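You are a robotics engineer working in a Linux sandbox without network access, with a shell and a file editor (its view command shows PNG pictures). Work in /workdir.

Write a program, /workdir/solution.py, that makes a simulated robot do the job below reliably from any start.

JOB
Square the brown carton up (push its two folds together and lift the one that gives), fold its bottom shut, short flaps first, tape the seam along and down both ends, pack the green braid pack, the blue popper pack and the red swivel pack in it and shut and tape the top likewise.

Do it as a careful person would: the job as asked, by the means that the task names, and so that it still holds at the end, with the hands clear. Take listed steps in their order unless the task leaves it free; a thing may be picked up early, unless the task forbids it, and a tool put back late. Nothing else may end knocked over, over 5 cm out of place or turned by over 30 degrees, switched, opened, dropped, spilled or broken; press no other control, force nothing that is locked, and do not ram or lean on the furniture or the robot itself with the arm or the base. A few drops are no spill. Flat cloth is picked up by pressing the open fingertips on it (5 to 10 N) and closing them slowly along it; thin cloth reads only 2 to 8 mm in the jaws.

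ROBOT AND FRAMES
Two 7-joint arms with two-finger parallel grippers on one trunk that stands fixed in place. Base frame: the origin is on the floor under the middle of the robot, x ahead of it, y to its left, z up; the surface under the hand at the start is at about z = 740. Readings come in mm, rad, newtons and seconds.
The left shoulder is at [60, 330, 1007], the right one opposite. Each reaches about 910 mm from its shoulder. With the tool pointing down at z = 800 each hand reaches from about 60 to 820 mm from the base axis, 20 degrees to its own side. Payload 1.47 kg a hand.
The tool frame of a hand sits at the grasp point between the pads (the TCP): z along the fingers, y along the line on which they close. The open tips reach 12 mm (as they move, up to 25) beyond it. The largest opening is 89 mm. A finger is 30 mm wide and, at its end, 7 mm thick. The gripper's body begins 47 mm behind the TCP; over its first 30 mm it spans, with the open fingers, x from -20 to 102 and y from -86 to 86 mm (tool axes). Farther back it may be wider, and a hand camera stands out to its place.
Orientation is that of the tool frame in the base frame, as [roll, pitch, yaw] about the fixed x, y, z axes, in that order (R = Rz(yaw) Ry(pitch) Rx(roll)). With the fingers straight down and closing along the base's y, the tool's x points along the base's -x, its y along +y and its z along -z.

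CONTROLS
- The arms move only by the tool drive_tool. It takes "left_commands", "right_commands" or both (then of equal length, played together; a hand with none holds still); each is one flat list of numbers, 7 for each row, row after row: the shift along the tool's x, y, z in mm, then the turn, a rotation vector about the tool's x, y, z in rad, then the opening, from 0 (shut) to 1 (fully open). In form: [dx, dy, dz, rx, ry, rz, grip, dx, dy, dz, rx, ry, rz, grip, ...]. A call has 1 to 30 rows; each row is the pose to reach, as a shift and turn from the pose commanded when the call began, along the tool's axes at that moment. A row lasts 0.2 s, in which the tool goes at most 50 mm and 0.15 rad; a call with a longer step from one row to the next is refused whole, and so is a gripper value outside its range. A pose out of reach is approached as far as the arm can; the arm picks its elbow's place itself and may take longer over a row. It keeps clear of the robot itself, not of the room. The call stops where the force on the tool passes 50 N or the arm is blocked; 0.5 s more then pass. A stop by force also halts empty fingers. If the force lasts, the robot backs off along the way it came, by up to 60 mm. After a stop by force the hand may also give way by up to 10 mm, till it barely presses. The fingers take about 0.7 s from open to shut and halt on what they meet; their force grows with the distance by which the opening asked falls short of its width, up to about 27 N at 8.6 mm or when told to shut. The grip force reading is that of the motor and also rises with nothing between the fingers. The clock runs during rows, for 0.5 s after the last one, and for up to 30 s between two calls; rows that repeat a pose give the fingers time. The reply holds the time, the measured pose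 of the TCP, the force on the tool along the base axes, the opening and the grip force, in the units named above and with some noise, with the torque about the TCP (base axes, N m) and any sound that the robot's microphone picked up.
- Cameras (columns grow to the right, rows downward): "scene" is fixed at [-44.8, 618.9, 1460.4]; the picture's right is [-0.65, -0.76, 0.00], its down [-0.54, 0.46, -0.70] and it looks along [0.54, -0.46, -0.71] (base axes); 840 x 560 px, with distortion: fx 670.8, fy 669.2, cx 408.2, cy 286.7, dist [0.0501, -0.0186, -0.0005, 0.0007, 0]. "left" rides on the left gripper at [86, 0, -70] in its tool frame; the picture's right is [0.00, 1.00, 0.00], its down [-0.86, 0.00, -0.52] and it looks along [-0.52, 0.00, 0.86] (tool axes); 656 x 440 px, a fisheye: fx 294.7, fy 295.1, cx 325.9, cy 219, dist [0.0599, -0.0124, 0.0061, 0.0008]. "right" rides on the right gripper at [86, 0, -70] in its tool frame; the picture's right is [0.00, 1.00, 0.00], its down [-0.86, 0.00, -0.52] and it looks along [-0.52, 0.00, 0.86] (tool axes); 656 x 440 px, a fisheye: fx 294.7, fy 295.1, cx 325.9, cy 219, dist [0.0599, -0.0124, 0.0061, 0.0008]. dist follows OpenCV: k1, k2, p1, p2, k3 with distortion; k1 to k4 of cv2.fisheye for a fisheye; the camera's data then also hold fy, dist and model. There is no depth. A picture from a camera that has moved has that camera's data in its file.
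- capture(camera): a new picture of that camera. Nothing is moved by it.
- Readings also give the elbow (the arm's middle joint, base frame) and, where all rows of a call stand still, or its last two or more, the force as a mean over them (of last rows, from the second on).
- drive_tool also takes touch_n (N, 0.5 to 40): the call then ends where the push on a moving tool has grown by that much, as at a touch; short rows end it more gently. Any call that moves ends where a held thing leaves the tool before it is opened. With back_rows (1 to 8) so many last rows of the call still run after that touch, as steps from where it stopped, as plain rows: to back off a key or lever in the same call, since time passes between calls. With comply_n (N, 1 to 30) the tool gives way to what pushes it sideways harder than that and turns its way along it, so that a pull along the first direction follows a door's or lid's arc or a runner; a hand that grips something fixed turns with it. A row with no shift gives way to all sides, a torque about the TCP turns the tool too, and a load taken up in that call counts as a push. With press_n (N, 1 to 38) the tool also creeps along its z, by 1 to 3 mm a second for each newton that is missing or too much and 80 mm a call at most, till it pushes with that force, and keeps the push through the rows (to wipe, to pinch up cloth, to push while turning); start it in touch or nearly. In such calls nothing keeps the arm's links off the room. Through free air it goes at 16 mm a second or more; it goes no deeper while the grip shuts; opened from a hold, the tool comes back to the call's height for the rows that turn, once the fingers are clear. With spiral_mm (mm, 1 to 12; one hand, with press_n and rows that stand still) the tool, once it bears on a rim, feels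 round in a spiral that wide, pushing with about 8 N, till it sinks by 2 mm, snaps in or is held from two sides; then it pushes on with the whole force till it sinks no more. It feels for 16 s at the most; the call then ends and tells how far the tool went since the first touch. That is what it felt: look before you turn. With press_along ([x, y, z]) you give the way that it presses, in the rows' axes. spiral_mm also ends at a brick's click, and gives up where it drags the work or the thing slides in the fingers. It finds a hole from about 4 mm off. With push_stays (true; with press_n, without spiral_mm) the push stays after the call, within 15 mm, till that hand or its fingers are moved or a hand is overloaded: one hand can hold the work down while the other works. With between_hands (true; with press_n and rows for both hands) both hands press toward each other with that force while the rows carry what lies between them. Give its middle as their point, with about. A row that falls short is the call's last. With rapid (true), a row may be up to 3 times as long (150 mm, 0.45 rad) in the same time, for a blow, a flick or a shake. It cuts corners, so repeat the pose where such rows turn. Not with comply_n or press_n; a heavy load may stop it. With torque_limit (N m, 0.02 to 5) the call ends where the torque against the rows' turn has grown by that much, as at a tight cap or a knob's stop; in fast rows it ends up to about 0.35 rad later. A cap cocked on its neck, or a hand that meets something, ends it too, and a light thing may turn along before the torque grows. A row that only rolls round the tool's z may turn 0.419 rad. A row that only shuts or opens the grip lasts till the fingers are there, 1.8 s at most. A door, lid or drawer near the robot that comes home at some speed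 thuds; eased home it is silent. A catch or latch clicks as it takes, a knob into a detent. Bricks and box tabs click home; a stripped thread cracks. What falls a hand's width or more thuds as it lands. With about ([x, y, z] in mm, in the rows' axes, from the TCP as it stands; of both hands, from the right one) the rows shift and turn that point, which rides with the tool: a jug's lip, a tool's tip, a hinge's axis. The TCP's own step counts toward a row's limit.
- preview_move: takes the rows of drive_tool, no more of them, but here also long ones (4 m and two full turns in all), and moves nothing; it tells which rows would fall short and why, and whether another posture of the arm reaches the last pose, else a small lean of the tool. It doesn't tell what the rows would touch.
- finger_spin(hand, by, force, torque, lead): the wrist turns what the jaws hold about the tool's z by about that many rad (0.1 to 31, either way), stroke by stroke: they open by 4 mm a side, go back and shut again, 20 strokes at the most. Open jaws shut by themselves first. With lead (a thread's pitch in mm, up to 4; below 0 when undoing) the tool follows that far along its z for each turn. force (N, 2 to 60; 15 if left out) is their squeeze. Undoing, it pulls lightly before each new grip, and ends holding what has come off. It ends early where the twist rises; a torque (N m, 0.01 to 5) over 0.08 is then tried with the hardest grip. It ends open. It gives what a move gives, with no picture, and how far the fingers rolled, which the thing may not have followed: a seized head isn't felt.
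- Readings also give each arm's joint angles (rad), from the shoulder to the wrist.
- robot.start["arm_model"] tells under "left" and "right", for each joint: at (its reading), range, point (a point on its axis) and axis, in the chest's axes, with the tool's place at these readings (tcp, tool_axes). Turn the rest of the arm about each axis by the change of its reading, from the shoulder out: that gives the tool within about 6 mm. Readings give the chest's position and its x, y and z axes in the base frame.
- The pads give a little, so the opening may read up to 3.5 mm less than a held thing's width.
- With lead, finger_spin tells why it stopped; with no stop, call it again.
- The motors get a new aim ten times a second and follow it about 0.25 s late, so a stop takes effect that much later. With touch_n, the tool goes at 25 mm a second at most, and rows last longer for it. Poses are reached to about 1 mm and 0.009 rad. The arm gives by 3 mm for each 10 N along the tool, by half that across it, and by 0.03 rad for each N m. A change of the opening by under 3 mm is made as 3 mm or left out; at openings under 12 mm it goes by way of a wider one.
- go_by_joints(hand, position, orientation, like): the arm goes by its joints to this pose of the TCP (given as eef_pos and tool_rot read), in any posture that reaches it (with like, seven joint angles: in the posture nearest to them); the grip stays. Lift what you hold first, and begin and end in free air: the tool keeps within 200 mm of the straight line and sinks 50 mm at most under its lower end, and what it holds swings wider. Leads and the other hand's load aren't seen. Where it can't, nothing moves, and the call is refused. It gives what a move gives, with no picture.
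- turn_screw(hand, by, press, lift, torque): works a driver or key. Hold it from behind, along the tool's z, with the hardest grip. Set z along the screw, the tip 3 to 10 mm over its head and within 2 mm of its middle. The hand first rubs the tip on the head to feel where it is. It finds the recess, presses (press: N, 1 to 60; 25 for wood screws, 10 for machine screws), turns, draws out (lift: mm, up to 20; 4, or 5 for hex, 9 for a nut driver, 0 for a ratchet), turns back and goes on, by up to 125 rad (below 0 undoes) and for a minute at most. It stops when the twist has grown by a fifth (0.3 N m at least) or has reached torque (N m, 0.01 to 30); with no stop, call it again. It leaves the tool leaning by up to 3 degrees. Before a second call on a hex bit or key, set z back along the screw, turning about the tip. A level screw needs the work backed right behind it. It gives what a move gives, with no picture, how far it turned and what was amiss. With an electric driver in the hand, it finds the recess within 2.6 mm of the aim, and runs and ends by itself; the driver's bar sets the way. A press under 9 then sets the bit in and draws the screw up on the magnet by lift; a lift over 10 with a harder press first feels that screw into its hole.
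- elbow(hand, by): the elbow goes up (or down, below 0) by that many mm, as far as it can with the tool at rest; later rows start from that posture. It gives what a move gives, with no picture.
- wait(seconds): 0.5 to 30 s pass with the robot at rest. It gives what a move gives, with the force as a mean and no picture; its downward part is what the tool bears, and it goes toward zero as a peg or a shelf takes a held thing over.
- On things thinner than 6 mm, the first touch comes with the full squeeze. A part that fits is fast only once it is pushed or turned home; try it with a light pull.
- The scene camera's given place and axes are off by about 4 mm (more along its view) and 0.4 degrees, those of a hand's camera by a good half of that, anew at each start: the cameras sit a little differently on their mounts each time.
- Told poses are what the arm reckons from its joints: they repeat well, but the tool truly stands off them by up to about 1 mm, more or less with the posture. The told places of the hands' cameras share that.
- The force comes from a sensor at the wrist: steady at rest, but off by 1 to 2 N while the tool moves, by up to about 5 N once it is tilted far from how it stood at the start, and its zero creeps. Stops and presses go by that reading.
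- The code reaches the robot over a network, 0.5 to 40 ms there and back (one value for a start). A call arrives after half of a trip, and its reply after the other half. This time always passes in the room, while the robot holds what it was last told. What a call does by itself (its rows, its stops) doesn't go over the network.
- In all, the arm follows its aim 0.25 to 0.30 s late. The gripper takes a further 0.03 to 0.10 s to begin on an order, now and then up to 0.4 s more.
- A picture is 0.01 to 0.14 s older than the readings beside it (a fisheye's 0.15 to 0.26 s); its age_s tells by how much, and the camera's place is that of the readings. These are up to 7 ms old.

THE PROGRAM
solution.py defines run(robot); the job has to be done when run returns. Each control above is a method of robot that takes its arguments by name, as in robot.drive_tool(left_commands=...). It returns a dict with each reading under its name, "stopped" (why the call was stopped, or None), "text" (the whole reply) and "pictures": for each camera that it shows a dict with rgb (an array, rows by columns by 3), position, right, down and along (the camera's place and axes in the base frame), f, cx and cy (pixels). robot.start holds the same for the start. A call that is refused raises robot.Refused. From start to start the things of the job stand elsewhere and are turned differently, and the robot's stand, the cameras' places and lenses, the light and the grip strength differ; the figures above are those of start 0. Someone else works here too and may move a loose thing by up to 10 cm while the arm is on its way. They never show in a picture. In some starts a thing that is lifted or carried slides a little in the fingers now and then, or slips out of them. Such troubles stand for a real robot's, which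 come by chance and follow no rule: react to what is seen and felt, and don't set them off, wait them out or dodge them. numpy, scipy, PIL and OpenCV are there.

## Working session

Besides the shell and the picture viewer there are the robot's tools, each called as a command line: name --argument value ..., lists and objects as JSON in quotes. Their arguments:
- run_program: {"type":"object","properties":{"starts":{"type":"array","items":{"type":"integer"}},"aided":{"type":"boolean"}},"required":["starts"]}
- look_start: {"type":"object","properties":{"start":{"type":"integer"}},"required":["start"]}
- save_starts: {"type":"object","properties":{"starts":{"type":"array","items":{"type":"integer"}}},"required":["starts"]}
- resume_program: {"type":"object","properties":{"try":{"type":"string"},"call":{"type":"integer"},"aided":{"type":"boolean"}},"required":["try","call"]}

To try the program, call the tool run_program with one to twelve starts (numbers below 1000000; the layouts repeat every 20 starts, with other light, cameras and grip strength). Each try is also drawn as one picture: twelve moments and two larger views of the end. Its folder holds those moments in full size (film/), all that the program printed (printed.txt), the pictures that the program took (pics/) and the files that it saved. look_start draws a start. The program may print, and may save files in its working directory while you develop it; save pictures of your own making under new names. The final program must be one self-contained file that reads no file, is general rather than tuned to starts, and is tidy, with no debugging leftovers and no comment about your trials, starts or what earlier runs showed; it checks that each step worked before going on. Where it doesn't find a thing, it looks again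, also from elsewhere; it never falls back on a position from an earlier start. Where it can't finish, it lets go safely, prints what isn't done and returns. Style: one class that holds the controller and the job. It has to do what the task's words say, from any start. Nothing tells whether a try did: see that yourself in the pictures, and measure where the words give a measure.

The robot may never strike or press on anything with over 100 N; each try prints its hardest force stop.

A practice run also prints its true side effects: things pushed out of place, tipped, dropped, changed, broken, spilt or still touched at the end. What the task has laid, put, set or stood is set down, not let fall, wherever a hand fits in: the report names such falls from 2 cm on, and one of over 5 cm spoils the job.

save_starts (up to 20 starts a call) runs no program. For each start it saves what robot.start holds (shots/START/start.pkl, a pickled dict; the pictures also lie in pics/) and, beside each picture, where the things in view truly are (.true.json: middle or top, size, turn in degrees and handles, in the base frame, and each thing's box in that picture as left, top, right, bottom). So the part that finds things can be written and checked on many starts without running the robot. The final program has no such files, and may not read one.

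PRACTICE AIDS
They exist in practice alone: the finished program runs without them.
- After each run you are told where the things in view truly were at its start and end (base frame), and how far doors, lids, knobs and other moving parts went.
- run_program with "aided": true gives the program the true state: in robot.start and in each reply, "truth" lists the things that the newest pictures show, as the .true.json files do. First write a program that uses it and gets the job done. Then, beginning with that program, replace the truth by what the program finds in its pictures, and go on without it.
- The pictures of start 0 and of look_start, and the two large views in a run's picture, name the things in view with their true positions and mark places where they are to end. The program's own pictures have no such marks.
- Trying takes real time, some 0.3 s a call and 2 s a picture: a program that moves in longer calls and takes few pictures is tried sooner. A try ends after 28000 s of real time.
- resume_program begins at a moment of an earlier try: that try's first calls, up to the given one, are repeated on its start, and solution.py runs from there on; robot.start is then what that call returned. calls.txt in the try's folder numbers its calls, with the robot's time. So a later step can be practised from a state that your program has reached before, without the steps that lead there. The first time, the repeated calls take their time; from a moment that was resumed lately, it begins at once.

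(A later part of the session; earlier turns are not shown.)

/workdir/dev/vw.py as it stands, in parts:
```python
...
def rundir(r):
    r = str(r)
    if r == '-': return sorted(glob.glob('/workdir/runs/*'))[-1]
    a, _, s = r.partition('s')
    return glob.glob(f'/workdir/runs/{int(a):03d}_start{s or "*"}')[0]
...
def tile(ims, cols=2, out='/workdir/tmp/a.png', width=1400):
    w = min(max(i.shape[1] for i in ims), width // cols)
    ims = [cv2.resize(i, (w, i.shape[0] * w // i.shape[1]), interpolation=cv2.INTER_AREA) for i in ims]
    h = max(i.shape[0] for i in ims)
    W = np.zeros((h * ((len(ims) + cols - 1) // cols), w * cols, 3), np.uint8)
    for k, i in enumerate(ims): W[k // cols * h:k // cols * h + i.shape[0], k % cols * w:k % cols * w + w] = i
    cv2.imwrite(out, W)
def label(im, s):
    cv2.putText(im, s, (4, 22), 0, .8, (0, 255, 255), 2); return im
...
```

run_program --starts '[12,11,10,0]' --aided true

```text
start 12: the program ran to its end; ended at 568 s after 384 calls; force stops 0; side effects: none; picture: runs/040_start12/film.png
truly, at the start (base frame, mm): brown carton middle [417.0, 215.0, 742.0], turned -94.0 degrees; green braid pack middle [507.0, -273.0, 769.0], turned -114.0 degrees; brown carton inside top [372.0, 218.0, 828.0], turned -94.0 degrees; blue popper pack middle [425.0, -236.0, 770.0], turned -114.0 degrees; red swivel pack middle [343.0, -199.0, 767.0], turned -114.0 degrees; brown carton left wall middle [419.0, 250.0, 749.0], turned to 2.0 degrees (shut 90.0, open 0.0); brown carton left bottom flap middle [329.0, 256.0, 749.0], turned to 0.0 degrees (shut 90.0, open 0.0); brown carton left top flap middle [509.0, 245.0, 749.0], turned to 0.0 degrees (shut 90.0, open 0.0); brown carton front bottom flap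 middle [323.0, 222.0, 742.0], turned to 0.0 degrees (shut 90.0, open 0.0); brown carton front top flap middle [510.0, 209.0, 742.0], turned to 0.0 degrees (shut 90.0, open 0.0); brown carton back wall middle [406.0, 46.0, 752.0], turned to 178.0 degrees (shut 90.0, open 0.0); brown carton back bottom flap middle [312.0, 52.0, 752.0], turned to 0.0 degrees (shut 90.0, open 0.0); brown carton back top flap middle [499.0, 40.0, 752.0], turned to 0.0 degrees (shut 90.0, open 0.0); order board middle [425.0, -236.0, 747.0], turned -114.0 degrees; carton leaflet middle [705.0, 150.0, 873.0], turned -90.0 degrees; brown carton right bottom flap middle [314.0, 17.0, 745.0], turned to -0.0 degrees (shut 90.0, open 0.0)
truly, at the end (base frame, mm): brown carton middle [316.0, 145.0, 876.0], turned -120.0 degrees; green braid pack middle [507.0, -273.0, 769.0], turned -114.0 degrees; blue popper pack middle [425.0, -236.0, 770.0], turned -114.0 degrees; red swivel pack middle [343.0, -199.0, 767.0], turned -114.0 degrees; red tape gun middle [425.0, 500.0, 769.0], turned 10.0 degrees; brown carton left wall middle [452.0, 207.0, 876.0], turned to 89.9 degrees (shut 90.0, open 0.0); brown carton left top flap middle [452.0, 207.0, 787.0], turned to 0.0 degrees (shut 90.0, open 0.0); brown carton left bottom flap middle [431.0, 170.0, 925.0], turned to 87.4 degrees (shut 90.0, open 0.0); brown carton back bottom flap middle [437.0, 75.0, 954.0], turned to 51.7 degrees (shut 90.0, open 0.0); brown carton right bottom flap middle [352.0, 34.0, 925.0], turned to 87.4 degrees (shut 90.0, open 0.0); brown carton front bottom flap middle [345.0, 128.0, 954.0], turned to 51.0 degrees (shut 90.0, open 0.0); brown carton front top flap middle [317.0, 145.0, 783.0], turned to 1.0 degrees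 (shut 90.0, open 0.0); brown carton right wall middle [331.0, -4.0, 876.0], turned to 89.9 degrees (shut 90.0, open 0.0); brown carton back wall middle [467.0, 58.0, 876.0], turned to 90.1 degrees (shut 90.0, open 0.0); brown carton back top flap middle [466.0, 59.0, 783.0], turned to 1.0 degrees (shut 90.0, open 0.0); brown carton right top flap middle [331.0, -4.0, 787.0], turned to -0.0 degrees (shut 90.0, open 0.0)
truly, parts that move: brown carton left wall turns from 90 (shut) to 0 (open) degrees: 2 at the start, 2 to 133.8 on the way, 89.9 at the end; brown carton left bottom flap turns from 90 (shut) to 0 (open) degrees: 0 at the start, 0 to 124.3 on the way, 87.4 at the end; brown carton left top flap turns from 90 (shut) to 0 (open) degrees: 0 at the start, 0 to 0 on the way, 0 at the end; brown carton front bottom flap turns from 90 (shut) to 0 (open) degrees: 0 at the start, -2.6 to 88.6 on the way, 51 at the end; brown carton front top flap turns from 90 (shut) to 0 (open) degrees: 0 at the start, 0 to 4.2 on the way, 1 at the end; brown carton back wall turns from 90 (shut) to 0 (open) degrees: 178 at the start, 46.2 to 178 on the way, 90.1 at the end; brown carton back bottom flap turns from 90 (shut) to 0 (open) degrees: 0 at the start, 0 to 90.3 on the way, 51.7 at the end; brown carton back top flap turns from 90 (shut) to 0 (open) degrees: 0 at the start, 0 to 2.5 on the way, 1 at the end
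moved gun 59
moved gun 58
moved gun 54
moved gun 53
moved gun 74
moved gun 73
moved gun 75
FAILED taping the bottom call 226 a thing is not where it was seen
moved gun 57
moved gun 57
moved gun 59
moved gun 58
moved gun 75
moved gun 74
moved gun 75
FAILED taping the bottom call 282 a thing is not where it was seen
moved gun 58
moved gun 57
moved gun 75
moved gun 74
moved gun 57
moved gun 57
moved gun 72
FAILED taping the bottom call 333 a thing is not where it was seen
moved gun 75
moved gun 73
moved gun 56
moved gun 55
moved gun 72
moved gun 71
moved gun 71
FAILED taping the bottom call 384 a thing is not where it was seen
STOPPED

start 11: the program ran to its end; ended at 1328 s after 812 calls; force stops 0; side effects: none; picture: runs/040_start11/film.png
truly, at the start (base frame, mm): brown carton middle [570.0, 332.0, 742.0], turned -86.0 degrees; green braid pack middle [615.0, -21.0, 769.0], turned -8.0 degrees; brown carton inside top [526.0, 329.0, 828.0], turned -86.0 degrees; blue popper pack middle [602.0, -110.0, 770.0], turned -8.0 degrees; red swivel pack middle [589.0, -200.0, 767.0], turned -8.0 degrees; brown carton left bottom flap middle [478.0, 361.0, 749.0], turned to 0.0 degrees (shut 90.0, open 0.0); brown carton front bottom flap middle [476.0, 325.0, 742.0], turned to 0.0 degrees (shut 90.0, open 0.0); brown carton left wall middle [567.0, 367.0, 749.0], turned to 2.0 degrees (shut 90.0, open 0.0); order board middle [602.0, -111.0, 747.0], turned -8.0 degrees; brown carton left top flap middle [657.0, 374.0, 749.0], turned to 0.0 degrees (shut 90.0, open 0.0); brown carton right bottom flap middle [496.0, 121.0, 745.0], turned to -0.0 degrees (shut 90.0, open 0.0); brown carton front top flap middle [664.0, 339.0, 742.0], turned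 to 0.0 degrees (shut 90.0, open 0.0); brown carton back bottom flap middle [489.0, 156.0, 752.0], turned to 0.0 degrees (shut 90.0, open 0.0); red tape gun middle [579.0, 576.0, 769.0], turned 0.0 degrees; brown carton back wall middle [583.0, 163.0, 752.0], turned to 178.0 degrees (shut 90.0, open 0.0); brown carton right wall middle [585.0, 128.0, 745.0], turned to 2.0 degrees (shut 90.0, open 0.0)
truly, at the end (base frame, mm): brown carton middle [574.0, 166.0, 792.0], turned -120.0 degrees; brown carton right top flap middle [459.0, 141.0, 839.0], turned to 90.0 degrees (shut 90.0, open 0.0); brown carton left top flap middle [537.0, 277.0, 839.0], turned to 90.0 degrees (shut 90.0, open 0.0); brown carton right wall middle [438.0, 103.0, 792.0], turned to 89.8 degrees (shut 90.0, open 0.0); brown carton back top flap middle [460.0, 230.0, 843.0], turned to 90.2 degrees (shut 90.0, open 0.0); brown carton left wall middle [558.0, 315.0, 792.0], turned to 89.8 degrees (shut 90.0, open 0.0); brown carton front top flap middle [536.0, 187.0, 843.0], turned to 90.3 degrees (shut 90.0, open 0.0); brown carton back wall middle [423.0, 252.0, 792.0], turned to 90.2 degrees (shut 90.0, open 0.0); red tape gun middle [580.0, 574.0, 769.0], turned -2.0 degrees; order board middle [602.0, -111.0, 747.0], turned -8.0 degrees; carton leaflet middle [859.0, 245.0, 873.0], turned -83.0 degrees
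truly, parts that move: brown carton left bottom flap turns from 90 (shut) to 0 (open) degrees: 0 at the start, 0 to 123.4 on the way, 89.7 at the end; brown carton front bottom flap turns from 90 (shut) to 0 (open) degrees: 0 at the start, -3.1 to 90.3 on the way, 90 at the end; brown carton left wall turns from 90 (shut) to 0 (open) degrees: 2 at the start, 2 to 134.2 on the way, 89.8 at the end; brown carton left top flap turns from 90 (shut) to 0 (open) degrees: 0 at the start, 0 to 122.3 on the way, 90 at the end; brown carton right bottom flap turns from 90 (shut) to 0 (open) degrees: -0 at the start, -0 to 120.8 on the way, 89.7 at the end; brown carton front top flap turns from 90 (shut) to 0 (open) degrees: 0 at the start, -1.4 to 90.3 on the way, 90.3 at the end; brown carton back bottom flap turns from 90 (shut) to 0 (open) degrees: 0 at the start, 0 to 90.3 on the way, 90 at the end; brown carton back wall turns from 90 (shut) to 0 (open) degrees: 178 at the start, 45.8 to 178 on the way, 90.2 at the end
FAILED squaring the carton call 86 no room beside the flat carton
FAILED squaring the carton call 144 the upper wall was not felt
done

start 10: the program ran to its end; ended at 1214 s after 770 calls; force stops 0; side effects: none; picture: runs/040_start10/film.png
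truly, at the start (base frame, mm): brown carton middle [482.0, 137.0, 742.0], turned -116.0 degrees; green braid pack middle [522.0, -296.0, 769.0], turned -91.0 degrees; brown carton inside top [442.0, 157.0, 828.0], turned -116.0 degrees; blue popper pack middle [432.0, -294.0, 770.0], turned -91.0 degrees; red swivel pack middle [342.0, -292.0, 767.0], turned -91.0 degrees; brown carton left bottom flap middle [417.0, 208.0, 749.0], turned to 0.0 degrees (shut 90.0, open 0.0); brown carton front bottom flap middle [398.0, 178.0, 742.0], turned to 0.0 degrees (shut 90.0, open 0.0); brown carton left wall middle [498.0, 168.0, 749.0], turned to 2.0 degrees (shut 90.0, open 0.0); order board middle [432.0, -294.0, 747.0], turned -91.0 degrees; brown carton back top flap middle [492.0, -57.0, 752.0], turned to 0.0 degrees (shut 90.0, open 0.0); brown carton back wall middle [407.0, -16.0, 752.0], turned to 178.0 degrees (shut 90.0, open 0.0); brown carton left top flap middle [579.0, 129.0, 749.0], turned to 0.0 degrees (shut 90.0, open 0.0); brown carton front top flap middle [567.0, 95.0, 742.0], turned to 0.0 degrees (shut 90.0, open 0.0); brown carton back bottom flap middle [323.0, 26.0, 752.0], turned to 0.0 degrees (shut 90.0, open 0.0); brown carton right bottom flap middle [311.0, -7.0, 745.0], turned to -0.0 degrees (shut 90.0, open 0.0); red tape gun middle [504.0, 463.0, 769.0], turned -10.0 degrees
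truly, at the end (base frame, mm): brown carton middle [501.0, 37.0, 792.0], turned -119.0 degrees; red tape gun middle [503.0, 461.0, 769.0], turned -10.0 degrees; brown carton right top flap middle [387.0, 11.0, 839.0], turned to 90.0 degrees (shut 90.0, open 0.0); brown carton right wall middle [366.0, -27.0, 792.0], turned to 89.9 degrees (shut 90.0, open 0.0); brown carton back top flap middle [387.0, 101.0, 843.0], turned to 90.1 degrees (shut 90.0, open 0.0); brown carton front top flap middle [463.0, 58.0, 843.0], turned to 90.3 degrees (shut 90.0, open 0.0); brown carton left wall middle [484.0, 186.0, 792.0], turned to 89.9 degrees (shut 90.0, open 0.0); brown carton back wall middle [349.0, 122.0, 792.0], turned to 90.1 degrees (shut 90.0, open 0.0); brown carton left top flap middle [463.0, 148.0, 839.0], turned to 90.0 degrees (shut 90.0, open 0.0); brown carton back bottom flap middle [387.0, 101.0, 742.0], turned to 90.0 degrees (shut 90.0, open 0.0); order board middle [432.0, -294.0, 747.0], turned -91.0 degrees
truly, parts that move: brown carton left bottom flap turns from 90 (shut) to 0 (open) degrees: 0 at the start, 0 to 122.1 on the way, 89.7 at the end; brown carton front bottom flap turns from 90 (shut) to 0 (open) degrees: 0 at the start, -2 to 90.3 on the way, 90 at the end; brown carton left wall turns from 90 (shut) to 0 (open) degrees: 2 at the start, 2 to 133.7 on the way, 89.9 at the end; brown carton back top flap turns from 90 (shut) to 0 (open) degrees: 0 at the start, -2.2 to 90.3 on the way, 90.1 at the end; brown carton back wall turns from 90 (shut) to 0 (open) degrees: 178 at the start, 46.3 to 178 on the way, 90.1 at the end; brown carton left top flap turns from 90 (shut) to 0 (open) degrees: 0 at the start, 0 to 121.7 on the way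, 90 at the end; brown carton front top flap turns from 90 (shut) to 0 (open) degrees: 0 at the start, -1.5 to 90.3 on the way, 90.3 at the end; brown carton back bottom flap turns from 90 (shut) to 0 (open) degrees: 0 at the start, 0 to 90.3 on the way, 90 at the end
moved red 75
moved red 24
done

start 0: the program ran to its end; ended at 841 s after 539 calls; force stops 0; side effects: none; picture: runs/040_start0/film.png
truly, at the start (base frame, mm): brown carton middle [486.0, 350.0, 742.0], turned -105.0 degrees; green braid pack middle [538.0, -26.0, 769.0], turned -14.0 degrees; brown carton inside top [443.0, 361.0, 828.0], turned -105.0 degrees; blue popper pack middle [516.0, -113.0, 770.0], turned -14.0 degrees; red swivel pack middle [494.0, -200.0, 767.0], turned -14.0 degrees; brown carton left bottom flap middle [409.0, 407.0, 749.0], turned to 0.0 degrees (shut 90.0, open 0.0); brown carton front bottom flap middle [395.0, 374.0, 742.0], turned to 0.0 degrees (shut 90.0, open 0.0); order board middle [516.0, -113.0, 747.0], turned -14.0 degrees; brown carton left wall middle [495.0, 383.0, 749.0], turned to 2.0 degrees (shut 90.0, open 0.0); brown carton back top flap middle [532.0, 161.0, 752.0], turned to 0.0 degrees (shut 90.0, open 0.0); brown carton back wall middle [441.0, 186.0, 752.0], turned to 178.0 degrees (shut 90.0, open 0.0); brown carton back bottom flap middle [351.0, 211.0, 752.0], turned to 0.0 degrees (shut 90.0, open 0.0); brown carton right bottom flap middle [345.0, 176.0, 745.0], turned to -0.0 degrees (shut 90.0, open 0.0); brown carton left top flap middle [582.0, 360.0, 749.0], turned to 0.0 degrees (shut 90.0, open 0.0); brown carton front top flap middle [576.0, 325.0, 742.0], turned to 0.0 degrees (shut 90.0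, open 0.0); carton leaflet middle [757.0, 180.0, 873.0], turned -89.0 degrees
truly, at the end (base frame, mm): brown carton middle [540.0, 211.0, 792.0], turned -93.0 degrees; green braid pack middle [448.0, 138.0, 762.0], turned 87.0 degrees; brown carton inside top [453.0, 215.0, 748.0], turned -93.0 degrees; blue popper pack middle [449.0, 223.0, 760.0], turned -1.0 degrees; red swivel pack middle [487.0, -101.0, 767.0], turned -29.0 degrees; brown carton right top flap middle [448.0, 93.0, 882.0], turned to -0.0 degrees (shut 90.0, open 0.0); brown carton left top flap middle [459.0, 336.0, 882.0], turned to 0.4 degrees (shut 90.0, open 0.0); brown carton right wall middle [448.0, 93.0, 792.0], turned to 89.5 degrees (shut 90.0, open 0.0); order board middle [516.0, -113.0, 747.0], turned -14.0 degrees; brown carton back top flap middle [366.0, 218.0, 886.0], turned to -0.1 degrees (shut 90.0, open 0.0); brown carton front top flap middle [541.0, 211.0, 886.0], turned to -1.5 degrees (shut 90.0, open 0.0); brown carton left wall middle [459.0, 336.0, 792.0], turned to 89.5 degrees (shut 90.0, open 0.0); brown carton right bottom flap middle [449.0, 136.0, 746.0], turned to 89.9 degrees (shut 90.0, open 0.0); red tape gun middle [497.0, 439.0, 769.0], turned 17.0 degrees; brown carton back wall middle [366.0, 218.0, 792.0], turned to 90.5 degrees (shut 90.0, open 0.0); brown carton left bottom flap middle [457.0, 293.0, 746.0], turned to 89.9 degrees (shut 90.0, open 0.0)
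truly, parts that move: brown carton left bottom flap turns from 90 (shut) to 0 (open) degrees: 0 at the start, 0 to 123.1 on the way, 89.9 at the end; brown carton front bottom flap turns from 90 (shut) to 0 (open) degrees: 0 at the start, -3.2 to 90.3 on the way, 90.2 at the end; brown carton left wall turns from 90 (shut) to 0 (open) degrees: 2 at the start, 2 to 134.5 on the way, 89.5 at the end; brown carton back top flap turns from 90 (shut) to 0 (open) degrees: 0 at the start, -0.1 to 2.8 on the way, -0.1 at the end; brown carton back wall turns from 90 (shut) to 0 (open) degrees: 178 at the start, 45.5 to 178 on the way, 90.5 at the end; brown carton back bottom flap turns from 90 (shut) to 0 (open) degrees: 0 at the start, 0 to 90.3 on the way, 90.2 at the end; brown carton right bottom flap turns from 90 (shut) to 0 (open) degrees: -0 at the start, -0 to 121.8 on the way, 89.9 at the end; brown carton left top flap turns from 90 (shut) to 0 (open) degrees: 0 at the start, 0 to 0.4 on the way, 0.4 at the end
FAILED taping the bottom call 302 a move was stopped: stopped (left hand): the held thing left the tool; the commanded pose 
FAILED packing the green pack call 402 the green pack is not found
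moved green 304
FAILED packing the green pack call 441 the green pack is not found
FAILED packing the red pack call 539 a move was stopped: stopped in row 5 (right hand): the held thing left the tool; the comma
STOPPED
```

```bash
cd /workdir/dev; ./sm 40 'FAILED|VISBAD|MOVED|COST|NOROUTE|SWINGFAIL|not found|tape \[|pack in hand' 160
```

```text
#### 040_start0
   SWINGFAIL left [-57, -64, 32, 136, 34, 70, 2]
   COST 3.4 right [-19, -36, 68, 142, 75, 23, 92]
   box [458, 244] -17.6 w90  sup 0.162 VISBAD err -0.3 -1.0 0.0 -2.6 
   tape [-0.02, -0.01, -0.01] False
   tape [0.73, 0.73, 0.74] True
FAILED taping the bottom a move was stopped: stopped (left hand): the held thing left the tool; the commanded pose is now the measured one
   tape [0.71, 0.67, 0.68, 0.65, 0.69, 0.65, 0.68, 0.65, 0.63, 0.65, 0.52, 0.63] True
   COST 2.4 right [-3, -48, 62, 150, 54, 24, 130]
   COST 2.2 right [-31, -39, 63, 141, 85, 47, 61]
   not found green pack
FAILED packing the green pack the green pack is not found
   seek board 0 [585, -432, 740] -90 sup 0.226 VISBAD err 144.5 -292.7 0.0 -76.0
   seek green pack 0 [423, -386, 754] -88 sup 0.121 VISBAD err -24.9 -377.0 0.0 -74.1
   seek green pack 0 [405, -374, 740] -2 sup 0.140 VISBAD err -44.6 -369.3 -14.0 12.0
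   seek blue pack 0 [382, -364, 754] -3 sup 0.099 VISBAD err -69.4 -275.9 0.0 11.4
   seek blue pack 0 [381, -367, 740] -3 sup 0.108 VISBAD err -69.9 -279.6 -14.0 11.4
   seek red pack 0 [494, -199, 740] -15 sup 0.241 VISBAD err -0.1 0.9 -14.0 -1.2
   seek board 0 [548, -440, 740] -90 sup 0.121 VISBAD err 110.3 -309.7 0.0 -75.9
   seek green pack 0 [312, -313, 754] -90 sup 0.054 VISBAD err -149.5 -332.6 0.0 -75.9
   seek green pack 0 [294, -311, 740] -90 sup 0.053 VISBAD err -167.4 -335.4 -14.0 -76.3
   not found blue pack
   seek red pack 0 [492, -190, 740] -14 sup 0.156 VISBAD err -4.4 9.4 -14.0 0.3
   MOVED green 304
   seek board 0 [561, -432, 740] -90 sup 0.161 VISBAD err 120.8 -298.2 0.0 -76.2
   seek green pack 0 [304, -289, 754] 90 sup 0.051 VISBAD err -163.4 -311.5 0.0 -76.5
   not found green pack
FAILED packing the green pack the green pack is not found
   pack in hand [-0.3, 0.4, 14.8] tilt 10
   pack in hand [0.1, 0.4, 16.3] tilt 10
   seek board 0 [518, -93, 740] -14 sup 0.108 VISBAD err -3.2 19.7 0.0 -0.2
FAILED packing the red pack a move was stopped: stopped in row 5 (right hand): the held thing left the tool; the commanded pose is now the measured one
#### 040_start10
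   COST 2.9 right [2, -40, 11, 152, -141, -32, -86]
   tape [-0.01, 0.0, -0.0] False
   tape [0.79, 0.79, 0.8] True
   COST 2.8 left [100, -51, -38, 119, -49, 64, -137]
   MOVED box [-7. -0.] 2
   tape [0.68, 0.74, 0.66, 0.73, 0.64, 0.76, 0.59, 0.77, 0.59, 0.8, 0.55, 0.74] True
   COST 3.7 right [-2, -41, 24, 148, -139, -34, -76]
   box [420, 75] -27.6 w90 [90, 90, 90, 90] sup 0.172 VISBAD err 0.2 -5.5 0.0 -0.6 
   pack in hand [-0.4, 0.8, 14.8] tilt 10
   pack in hand [-3.2, -0.1, 15.1] tilt 10
   seek blue pack in the carton 0 [430, 87, 748] 1 sup 0.219 VISBAD err -3.7 2.7 3.6 0.7
   seek board 0 [433, -299, 740] -91 sup 0.154 VISBAD err 5.2 0.7 0.0 -0.1
   seek red pack 0 [406, -279, 754] 93 sup 0.151 VISBAD err 6.9 -23.5 0.0 -1.0
   MOVED red 75
   seek board 0 [433, -300, 740] -91 sup 0.138 VISBAD err 5.6 1.2 0.0 -0.2
   MOVED red 24
   seek board 0 [431, -299, 740] -92 sup 0.133 VISBAD err 5.3 -0.6 0.0 -0.8
   pack in hand [-3.8, -0.6, 11.6] tilt 10
   tape [-0.01, 0.01, -0.01] False
   tape [0.78, 0.78, 0.8] True
   tape [0.66, 0.73, 0.66, 0.73, 0.64, 0.74, 0.59, 0.76, 0.56, 0.76, 0.56, 0.68] True
#### 040_start11
   SWINGFAIL left [-57, -64, 32, 136, 34, 70, 2]
   MOVED box [ 2. 27.] 0
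   MOVED box [  1. -15.] 0
   MOVED box [ 2. 10.] 0
FAILED squaring the carton no room beside the flat carton
FAILED squaring the carton the upper wall was not felt
   seek carton 2 [586, 250, 740] 6 sup 0.166 VISBAD err 3.8 6.5 0.0 0.7
   box [580, 247] 4.0 w32  sup 0.134 VISBAD err -2.9 4.3 0.0 -1.0 
   MOVED box [5. 7.] 2
   COST 3.4 left [-120, 85, 94, 136, -98, 49, 22]
   tape [-0.02, -0.01, -0.01] False
   tape [0.76, 0.77, 0.77] True
   tape [0.67, 0.71, 0.65, 0.71, 0.61, 0.68, 0.57, 0.71, 0.6, 0.74, 0.43, 0.66] True
   pack in hand [-0.4, -0.9, 14.2] tilt 10
   pack in hand [1.1, 0.3, 16.5] tilt 11
   seek board 0 [602, -91, 740] -8 sup 0.115 VISBAD err -2.8 20.3 0.0 -0.1
   pack in hand [0.0, -0.7, 13.2] tilt 10
   COST 3.3 left [61, -94, -84, 136, -101, 56, 18]
   tape [-0.02, -0.01, -0.0] False
   tape [0.75, 0.76, 0.76] True
   tape [0.67, 0.69, 0.63, 0.68, 0.61, 0.67, 0.57, 0.69, 0.57, 0.72, 0.49, 0.62] True
#### 040_start12
   MOVED box [-10.  -2.] 1
   box [383, 94] 0.3 w90 [88, 88, 51, 0] sup 0.125 VISBAD err -4.1 -3.2 0.0 -0.7 
   seek tape gun 0 [421, 511, 769] -13 sup 0.149 VISBAD err -2.1 11.9 0.0 -22.9
   MOVED gun 59
   MOVED gun 58
   seek tape gun 0 [421, 510, 769] -11 sup 0.151 VISBAD err -2.0 10.7 0.0 -21.0
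   MOVED gun 54
   MOVED gun 53
   seek tape gun 0 [421, 515, 769] -19 sup 0.151 VISBAD err -1.3 15.4 0.0 -28.6
   MOVED gun 74
   MOVED gun 73
   seek tape gun 0 [421, 515, 769] -19 sup 0.151 VISBAD err -1.6 15.8 0.0 -28.9
   MOVED gun 75
FAILED taping the bottom a thing is not where it was seen
   seek tape gun 0 [421, 511, 769] -12 sup 0.150 VISBAD err -2.1 11.3 0.0 -22.1
   MOVED gun 57
   MOVED gun 57
   seek tape gun 0 [421, 511, 769] -13 sup 0.147 VISBAD err -2.4 11.6 0.0 -22.6
   MOVED gun 59
   MOVED gun 58
   seek tape gun 0 [421, 515, 769] -19 sup 0.150 VISBAD err -1.4 15.7 0.0 -28.9
   MOVED gun 75
   MOVED gun 74
   seek tape gun 0 [421, 515, 769] -19 sup 0.146 VISBAD err -1.6 15.6 0.0 -28.9
   MOVED gun 75
FAILED taping the bottom a thing is not where it was seen
   seek tape gun 0 [421, 511, 769] -12 sup 0.148 VISBAD err -2.0 11.7 0.0 -22.4
   MOVED gun 58
   MOVED gun 57
   seek tape gun 0 [421, 515, 769] -19 sup 0.148 VISBAD err -1.1 15.6 0.0 -29.0
   MOVED gun 75
   MOVED gun 74
   seek tape gun 0 [421, 511, 769] -12 sup 0.150 VISBAD err -2.2 11.3 0.0 -22.2
   MOVED gun 57
   MOVED gun 57
   seek tape gun 0 [421, 515, 769] -18 sup 0.152 VISBAD err -1.3 15.1 0.0 -27.8
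   MOVED gun 72
FAILED taping the bottom a thing is not where it was seen
   seek tape gun 0 [421, 515, 769] -19 sup 0.147 VISBAD err -1.3 15.5 0.0 -28.6
   MOVED gun 75
   MOVED gun 73
   seek tape gun 0 [421, 511, 769] -12 sup 0.148 VISBAD err -2.3 11.1 0.0 -21.7
   MOVED gun 56
   MOVED gun 55
   seek tape gun 0 [421, 515, 769] -18 sup 0.148 VISBAD err -1.5 15.1 0.0 -27.8
   MOVED gun 72
   MOVED gun 71
   seek tape gun 0 [421, 514, 769] -18 sup 0.152 VISBAD err -1.8 14.7 0.0 -27.5
   MOVED gun 71
FAILED taping the bottom a thing is not where it was seen
```

```bash
cd /workdir/dev; python3 - <<'EOF'
import vw, cv2, glob
def pick(run, tag, lo, hi):
    return [d for d in map(vw.loadp, sorted(glob.glob(vw.rundir(run) + f'/p*{tag}*.pkl'))) if lo <= d['n'] <= hi]
ds = pick('40s12', 'find_gun', 0, 230)[:2] + pick('40s0', 'find_pack', 0, 403)[:1] + pick('40s0', 'right_survey', 403, 441)[:2] + pick('40s10', 'find_pack', 0, 999)[-4:-3]
vw.tile([vw.label(d['pic']['rgb'][..., ::-1].copy(), d['name']) for d in ds], 2, width=1200)
EOF
grep -B8 -A14 -m1 "FAILED taping" ../runs/040_start0/log.txt | cut -c1-170 | grep -v "^[0-9]* [0-9]*s dr travel"
```

```text
290 477s dr tape/lay_strip:1256 L[581, 477, 1048] f[-0.5, -0.1, -3.3] o22 R[469, 119, 954] f[-2.5, -3.0, 19.2] o60  
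291 479s dr lay_strip/push:300 L[577, 472, 1048] f[-0.1, 0.1, -3.2] o22 R[469, 119, 954] f[-2.6, -3.2, 19.5] o60  stopped in row 5 (left hand): touch
292 480s dr lay_strip/push:307 L[575, 470, 1049] f[2.5, 4.9, -3.2] o22 R[469, 119, 954] f[-2.7, -3.1, 19.3] o60 <w90 90,90,90,90 [370, 257, 876] -30/90> heard: rip
293 483s dr tape/lay_strip:1260 L[574, 467, 1006] f[1.1, 2.9, -2.4] o22 R[469, 118, 954] f[-2.7, -4.7, 20.0] o60 <w90 90,90,90,90 [365, 253, 876] -28/90> heard: rip
294 484s dr tape/lay_strip:1261 L[587, 488, 1005] f[-0.2, 0.1, -3.1] o22 R[469, 118, 954] f[-2.8, -4.5, 20.0] o60  
295 488s dr tape/lay_strip:1263 L[586, 482, 1200] f[-0.3, 0.4, -3.4] o22 R[469, 118, 954] f[-3.1, -4.9, 20.1] o60  heard: snap
   route left 0 6 [-31, 16, -10, 75, 58, 101, 132] [51, -44, -57, 128, 116, -42, -141] 0.0s
302 499s go swing/swing:348 L[450, 568, 1039] f[-1.2, 0.3, 0.0] o0 R[469, 118, 954] f[-1.9, -5.8, 22.0] o60 <w90 90,90,90,90 [366, 253, 876] -28/90> heard: thud | stopped
FAILED taping the bottom a move was stopped: stopped (left hand): the held thing left the tool; the commanded pose is now the measured one
303 500s wa recover/back_off:416 L[450, 568, 1039] f[-1.1, 0.3, 0.1] o0 R[469, 118, 954] f[-2.0, -4.1, 19.6] o60  
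304 501s dr back_off/set_grip:290 R[469, 119, 951] f[-1.5, -1.2, 14.9] o71  
305 503s dr recover/back_off:424 L[444, 566, 1053] f[-0.8, 0.3, -0.1] o0 R[471, 114, 956] f[0.1, -0.2, -0.7] o68  stopped in row 6 (right hand): the held thing left the t
306 505s dr recover/back_off:424 L[440, 566, 1058] f[-1.1, 0.5, -0.7] o0 R[473, 113, 977] f[-0.2, 0.0, -0.7] o68  
307 507s dr recover/back_off:424 L[441, 566, 1080] f[-0.9, 0.4, -0.3] o0 R[473, 113, 1080] f[0.2, -0.1, -0.8] o68  
308 508s dr recover/survey:732 R[473, 113, 1121] f[0.2, -0.1, -0.6] o68  
315 514s dr recover/survey:732 L[441, 565, 1120] f[-0.5, 0.3, -0.6] o0  
   seek carton 0 [442, 211, 740] -29 sup 0.198 err -0.4 -0.7 0.0 -0.8
   seek tape gun 0 [498, 413, 769] 19 sup 0.241 err -0.3 -2.3 0.0 0.3
   seek board 0 [516, -114, 740] -14 sup 0.210 err 0.3 -0.6 0.0 -0.0
```

View /workdir/tmp/a.png

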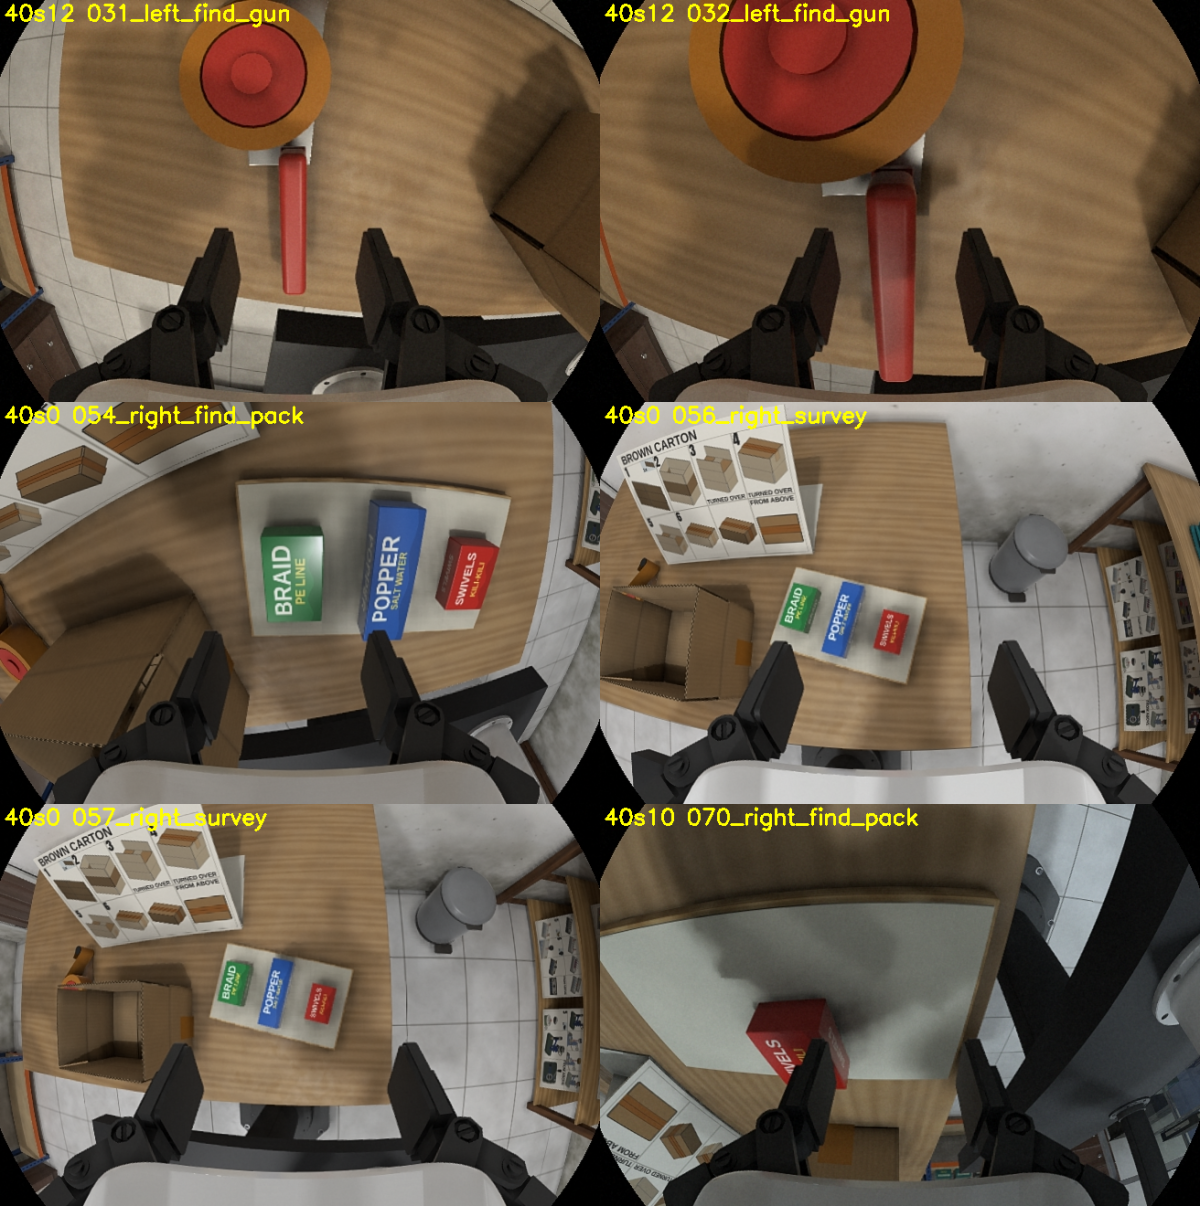

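```bash
cd /workdir; ls; wc -l src/*.py; cat src/a_head.py
```

```text
__pycache__
dev
pics
runs
shots
solution.py
src
start0
tmp
  214 src/a_head.py
  211 src/b_motion.py
  103 src/c_arms.py
  325 src/d_vision.py
  249 src/e_job.py
  251 src/f_tape.py
   53 src/g_run.py
   16 src/mk.py
    4 src/y_final.py
  185 src/z_dev.py
 1611 total
"""Squares a flat carton, shuts and tapes its bottom, packs three packs in it, shuts and tapes its top.

Lengths are in mm and angles in degrees; poses are 4 x 4 matrices in the base frame.
"""
import itertools
import time
from collections import namedtuple
from contextlib import suppress

import cv2
import numpy as np
from scipy.optimize import least_squares
from scipy.spatial.transform import Rotation

X, Y, Z = np.eye(3)
HANDS = ('left', 'right')
SIDE = {'left': 1, 'right': -1}
OTHER = {'left': 'right', 'right': 'left'}
TABLE = 740.
KNEE, LEAST_SUPPORT, LEAST_CONTRAST = 3., .05, .12
MOUNT_ERROR = np.array([2.5, 2.5, 5, .3, .3, .3])      # how far a hand's camera may be off, in shifts and turns
inv = np.linalg.inv
norm = np.linalg.norm


def sin(angle):
    return np.sin(np.radians(angle))


def cos(angle):
    return np.cos(np.radians(angle))


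def unit(v):
    return np.asarray(v, float) / norm(v)


def wrap(angle, period=360):
    return (angle + period / 2) % period - period / 2


def rot(axis, angle):
    return Rotation.from_rotvec(unit(axis) * np.radians(angle)).as_matrix()


def aim(z, x):
    """The orientation with this z axis and its x axis nearest to x."""
    z = unit(z)
    x = unit(x - z * np.dot(x, z))
    return np.column_stack([x, np.cross(z, x), z])


def pose(p, R=np.eye(3)):
    T = np.eye(4)
    T[:3, :3], T[:3, 3] = R, p
    return T


def small_poses(rows):
    """Poses from rows of three shifts and three turns."""
    rows = np.reshape(rows, (-1, 6))
    poses = np.tile(np.eye(4), (len(rows), 1, 1))
    poses[:, :3, :3], poses[:, :3, 3] = Rotation.from_rotvec(np.radians(rows[:, 3:])).as_matrix(), rows[:, :3]
    return poses


def flat_pose(x, y, yaw, z=TABLE):
    return pose([x, y, z], rot(Z, yaw))


def heading(T):
    return np.degrees(np.arctan2(T[1, 0], T[0, 0]))


def shift(v, T):
    return pose(v) @ T


def place(T, points):
    return np.asarray(points, float) @ T[:3, :3].T + T[:3, 3]


def touching(point, R, spot=(0, 0, 25)):
    """The pose that puts a spot of the tool (the tip of the shut fingers) on a point."""
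    return pose(point - R @ spot, R)


def viewing(camera, target, up):
    """The pose in which the hand's camera looks from one point at another."""
    R = aim(np.subtract(target, camera), up) @ aim([-.516, 0, .857], X).T
    return touching(camera, R, (86, 0, -70))


def blend(A, B, t):
    turn = Rotation.from_matrix(A[:3, :3].T @ B[:3, :3]).as_rotvec()
    return pose(A[:3, 3] + t * (B[:3, 3] - A[:3, 3]), A[:3, :3] @ Rotation.from_rotvec(t * turn).as_matrix())


def steps_between(A, B, step, turn):
    angle = np.degrees(Rotation.from_matrix(A[:3, :3].T @ B[:3, :3]).magnitude())
    return max(1, int(np.ceil(max(norm(B[:3, 3] - A[:3, 3]) / step, angle / turn) - 1e-6)))


def refine(way, step, turn):
    """The same way through poses that lie at most a step and a turn apart."""
    poses = [way[0]]
    for A, B in zip(way, way[1:]):
        n = steps_between(A, B, step, turn)
        poses += [blend(A, B, k / n) for k in range(1, n + 1)]
    return poses


def moved(A, B):
    """One measure of shift and turn on the table."""
    return norm((A - B)[:2, 3]) + 2 * abs(wrap(heading(A) - heading(B), 180))


def outline(T, size):
    """Points round the foot of a block."""
    corners = np.array([[1, 1, 0], [-1, 1, 0], [-1, -1, 0], [1, -1, 0]]) * size / 2
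    return place(T, np.linspace(corners, np.roll(corners, 1, 0), 60).reshape(-1, 3))


def carried(T, balls):
    return np.hstack([place(T, balls[:, :3]), balls[:, 3:]])


def gap(balls, others):
    """The least distance from each set of balls to other balls."""
    return (norm(balls[:, :, None, :3] - others[..., :3], axis=3) - balls[:, :, None, 3] - others[..., 3]).min((1, 2), initial=999)


UPRIGHT = aim(-Z, X)        # fingers down, camera toward x
NOTHING = np.zeros((0, 4))

# Balls (x, y, z, radius) that fill the gripper, in the tool frame.
GRIPPER_BALLS = np.array([[0, 0, -247, 50], [0, 0, -185, 42], [0, 0, -120, 48], [0, 28, -70, 32], [0, -28, -70, 32],
                          [90, 0, -82, 20], [-42, 0, -99, 22]], float)

# The mast between the arms, with its head.
MAST_BALLS = np.array([[-100, 0, z, 35] for z in range(800, 1500, 70)] + [[-80, 0, 1540, 60], [-10, 0, 1530, 60]], float)

# The flat carton: its two folds, from the middle of its lower long wall, and the angle of its end walls.
LEFT_FOLD, RIGHT_FOLD, FLAT = 120., -289., 2.
# The squared carton, from its middle: x across the seam, y along it, z toward the top.
HALF_WIDTH, HALF_LENGTH, HALF_HEIGHT = 88.3, 123.3, 52.3
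SHORT_HINGE, SHORT_FLAP = np.array([0, 120., 46.5]), 85.
LONG_HINGE, LONG_FLAP = np.array([86., 0, 50.5]), 86.
MIDDLE_HEIGHT = {0: 52.3, 90: 88., 180: 136., 270: 88.}     # over the table, by its roll about the seam's axis
TAPING_YAW = -30.

# The tape gun as it lies: x from the handle to the head, z up from its middle plane.
GUN_LEVEL, HANDLE_WIDTH = TABLE + 29, 24.
ROLLER, ROLLER_RADIUS = np.array([142., -50, 0]), 12.5
GUN_GRASP = pose([-52, -17, 3], aim([sin(42), 0, -cos(42)], X))
STEEP_GRASP = pose([-56, -17, 6], aim([sin(12), 0, -cos(12)], X))
GUN_BALLS = np.array([[142, -50, 0, 26], [100, -30, 0, 30], [36, 35, 0, 38], [36, -13, 0, 38], [60, 11, 0, 38], [12, 11, 0, 38], [-50, -17, 0, 20], [-95, -17, 0, 20],
                      [-138, -17, 0, 20]], float)

BOARD, BOARD_SIZE = TABLE + 14, (170, 280, 14)
PACKS = {'green': (85, 52, 30), 'blue': (135, 42, 32), 'red': (72, 48, 26)}
FINGER_ROOM, FLOOR = 21., 7.6
# A pack's berth: the hand's turn, lean and place in the carton, and how far the pack's middle lies ahead of the fingers.
Berth = namedtuple('Berth', 'turn lean x y ahead')
BERTHS = {'green': Berth(90, 0, 0, -54, -20), 'blue': Berth(0, 0, -24, 13, 22), 'red': Berth(-90, 15, 0, 53, -22)}


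# A colour: weights of the logarithms of red, green and blue, and their least sum.
COLOURS = {'brown': ((1, 0, -1), .25), 'white': ((-1, 0, 1), -.3), 'green': ((-.6, 1, -.4), .2), 'blue': ((-.6, -.4, 1), .3),
           'red': ((1, -1, 0), .6)}
# Edges (two ends each) and faces (a corner and two sides each) of a colour.
Shape = namedtuple('Shape', 'edges faces colour')


def block(size, colour, at=(0, 0, 0)):
    """A block that stands on a point."""
    sides, corner = np.diag(size), np.subtract(at, [size[0] / 2, size[1] / 2, 0])
    edges, faces = [], []
    for k in range(3):
        a, b, c = np.roll(sides, k, 0)
        edges += [[corner + i * b + j * c, corner + a + i * b + j * c] for i in (0, 1) for j in (0, 1)]
        faces += [[corner + i * a, b, c] for i in (0, 1)]
    return Shape(edges, faces, colour)


def circle(x, y, z, radius, count=24):
    points = [[x + radius * cos(a), y + radius * sin(a), z] for a in np.linspace(0, 360, count + 1)]
    return list(zip(points, points[1:]))


def gun_shape():
    edges, faces, colour = block((128, 23, 20), 'red', (-89, -17, -8))
    rings = circle(36, 11, 24, 54.5) + circle(36, 11, 24, 37) + circle(36, 11, 30, 14, 12) + circle(142, -50, 25, 12, 8)
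    return Shape(edges + rings, faces + [[[9, -16, 24], 54 * X, 54 * Y]], colour)


def carton_shape(roll, wall, flaps):
    """The carton over the point of the table under its middle, by the angles of its walls and flaps."""
    across, along = 3.5 + 85 * sin(wall), np.array([0, 121.5 + 2 * sin(wall), 0])
    front = np.array([across, 85 * cos(wall), 0])
    walls = ((-front - along, front - along), (front + along, along - front), (along - front, -front - along), (front - along, front + along))
    edges, faces = [], []
    for k, (a, b) in enumerate(walls):
        run, height = unit(b - a), (SHORT_HINGE if k < 2 else LONG_HINGE)[2] * Z
        edges.append([a - 47 * Z, a + 47 * Z])
        faces.append([a - height, b - a, 2 * height])
        for end, angles in flaps.items():
            hinge = end * (height + 1.5 * sin(angles[k]) * Z)
            c, d = a + hinge + 3 * run, b + hinge - 3 * run
            flap = (85.5 + 2 * sin(angles[k])) * (end * Z * cos(angles[k]) + np.cross(Z, run) * sin(angles[k]))
            edges += [[c, d], [c, c + flap], [d, d + flap]] + [[c + flap, d + flap]] * int(angles[k] < 85)
            faces.append([c, d - c, flap])
    R, middle = rot(Y, roll), (across if roll % 180 else MIDDLE_HEIGHT[roll]) * Z
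    return Shape(np.array(edges) @ R.T + middle, np.array(faces) @ R.T + [middle, 0 * Z, 0 * Z], 'brown')
```

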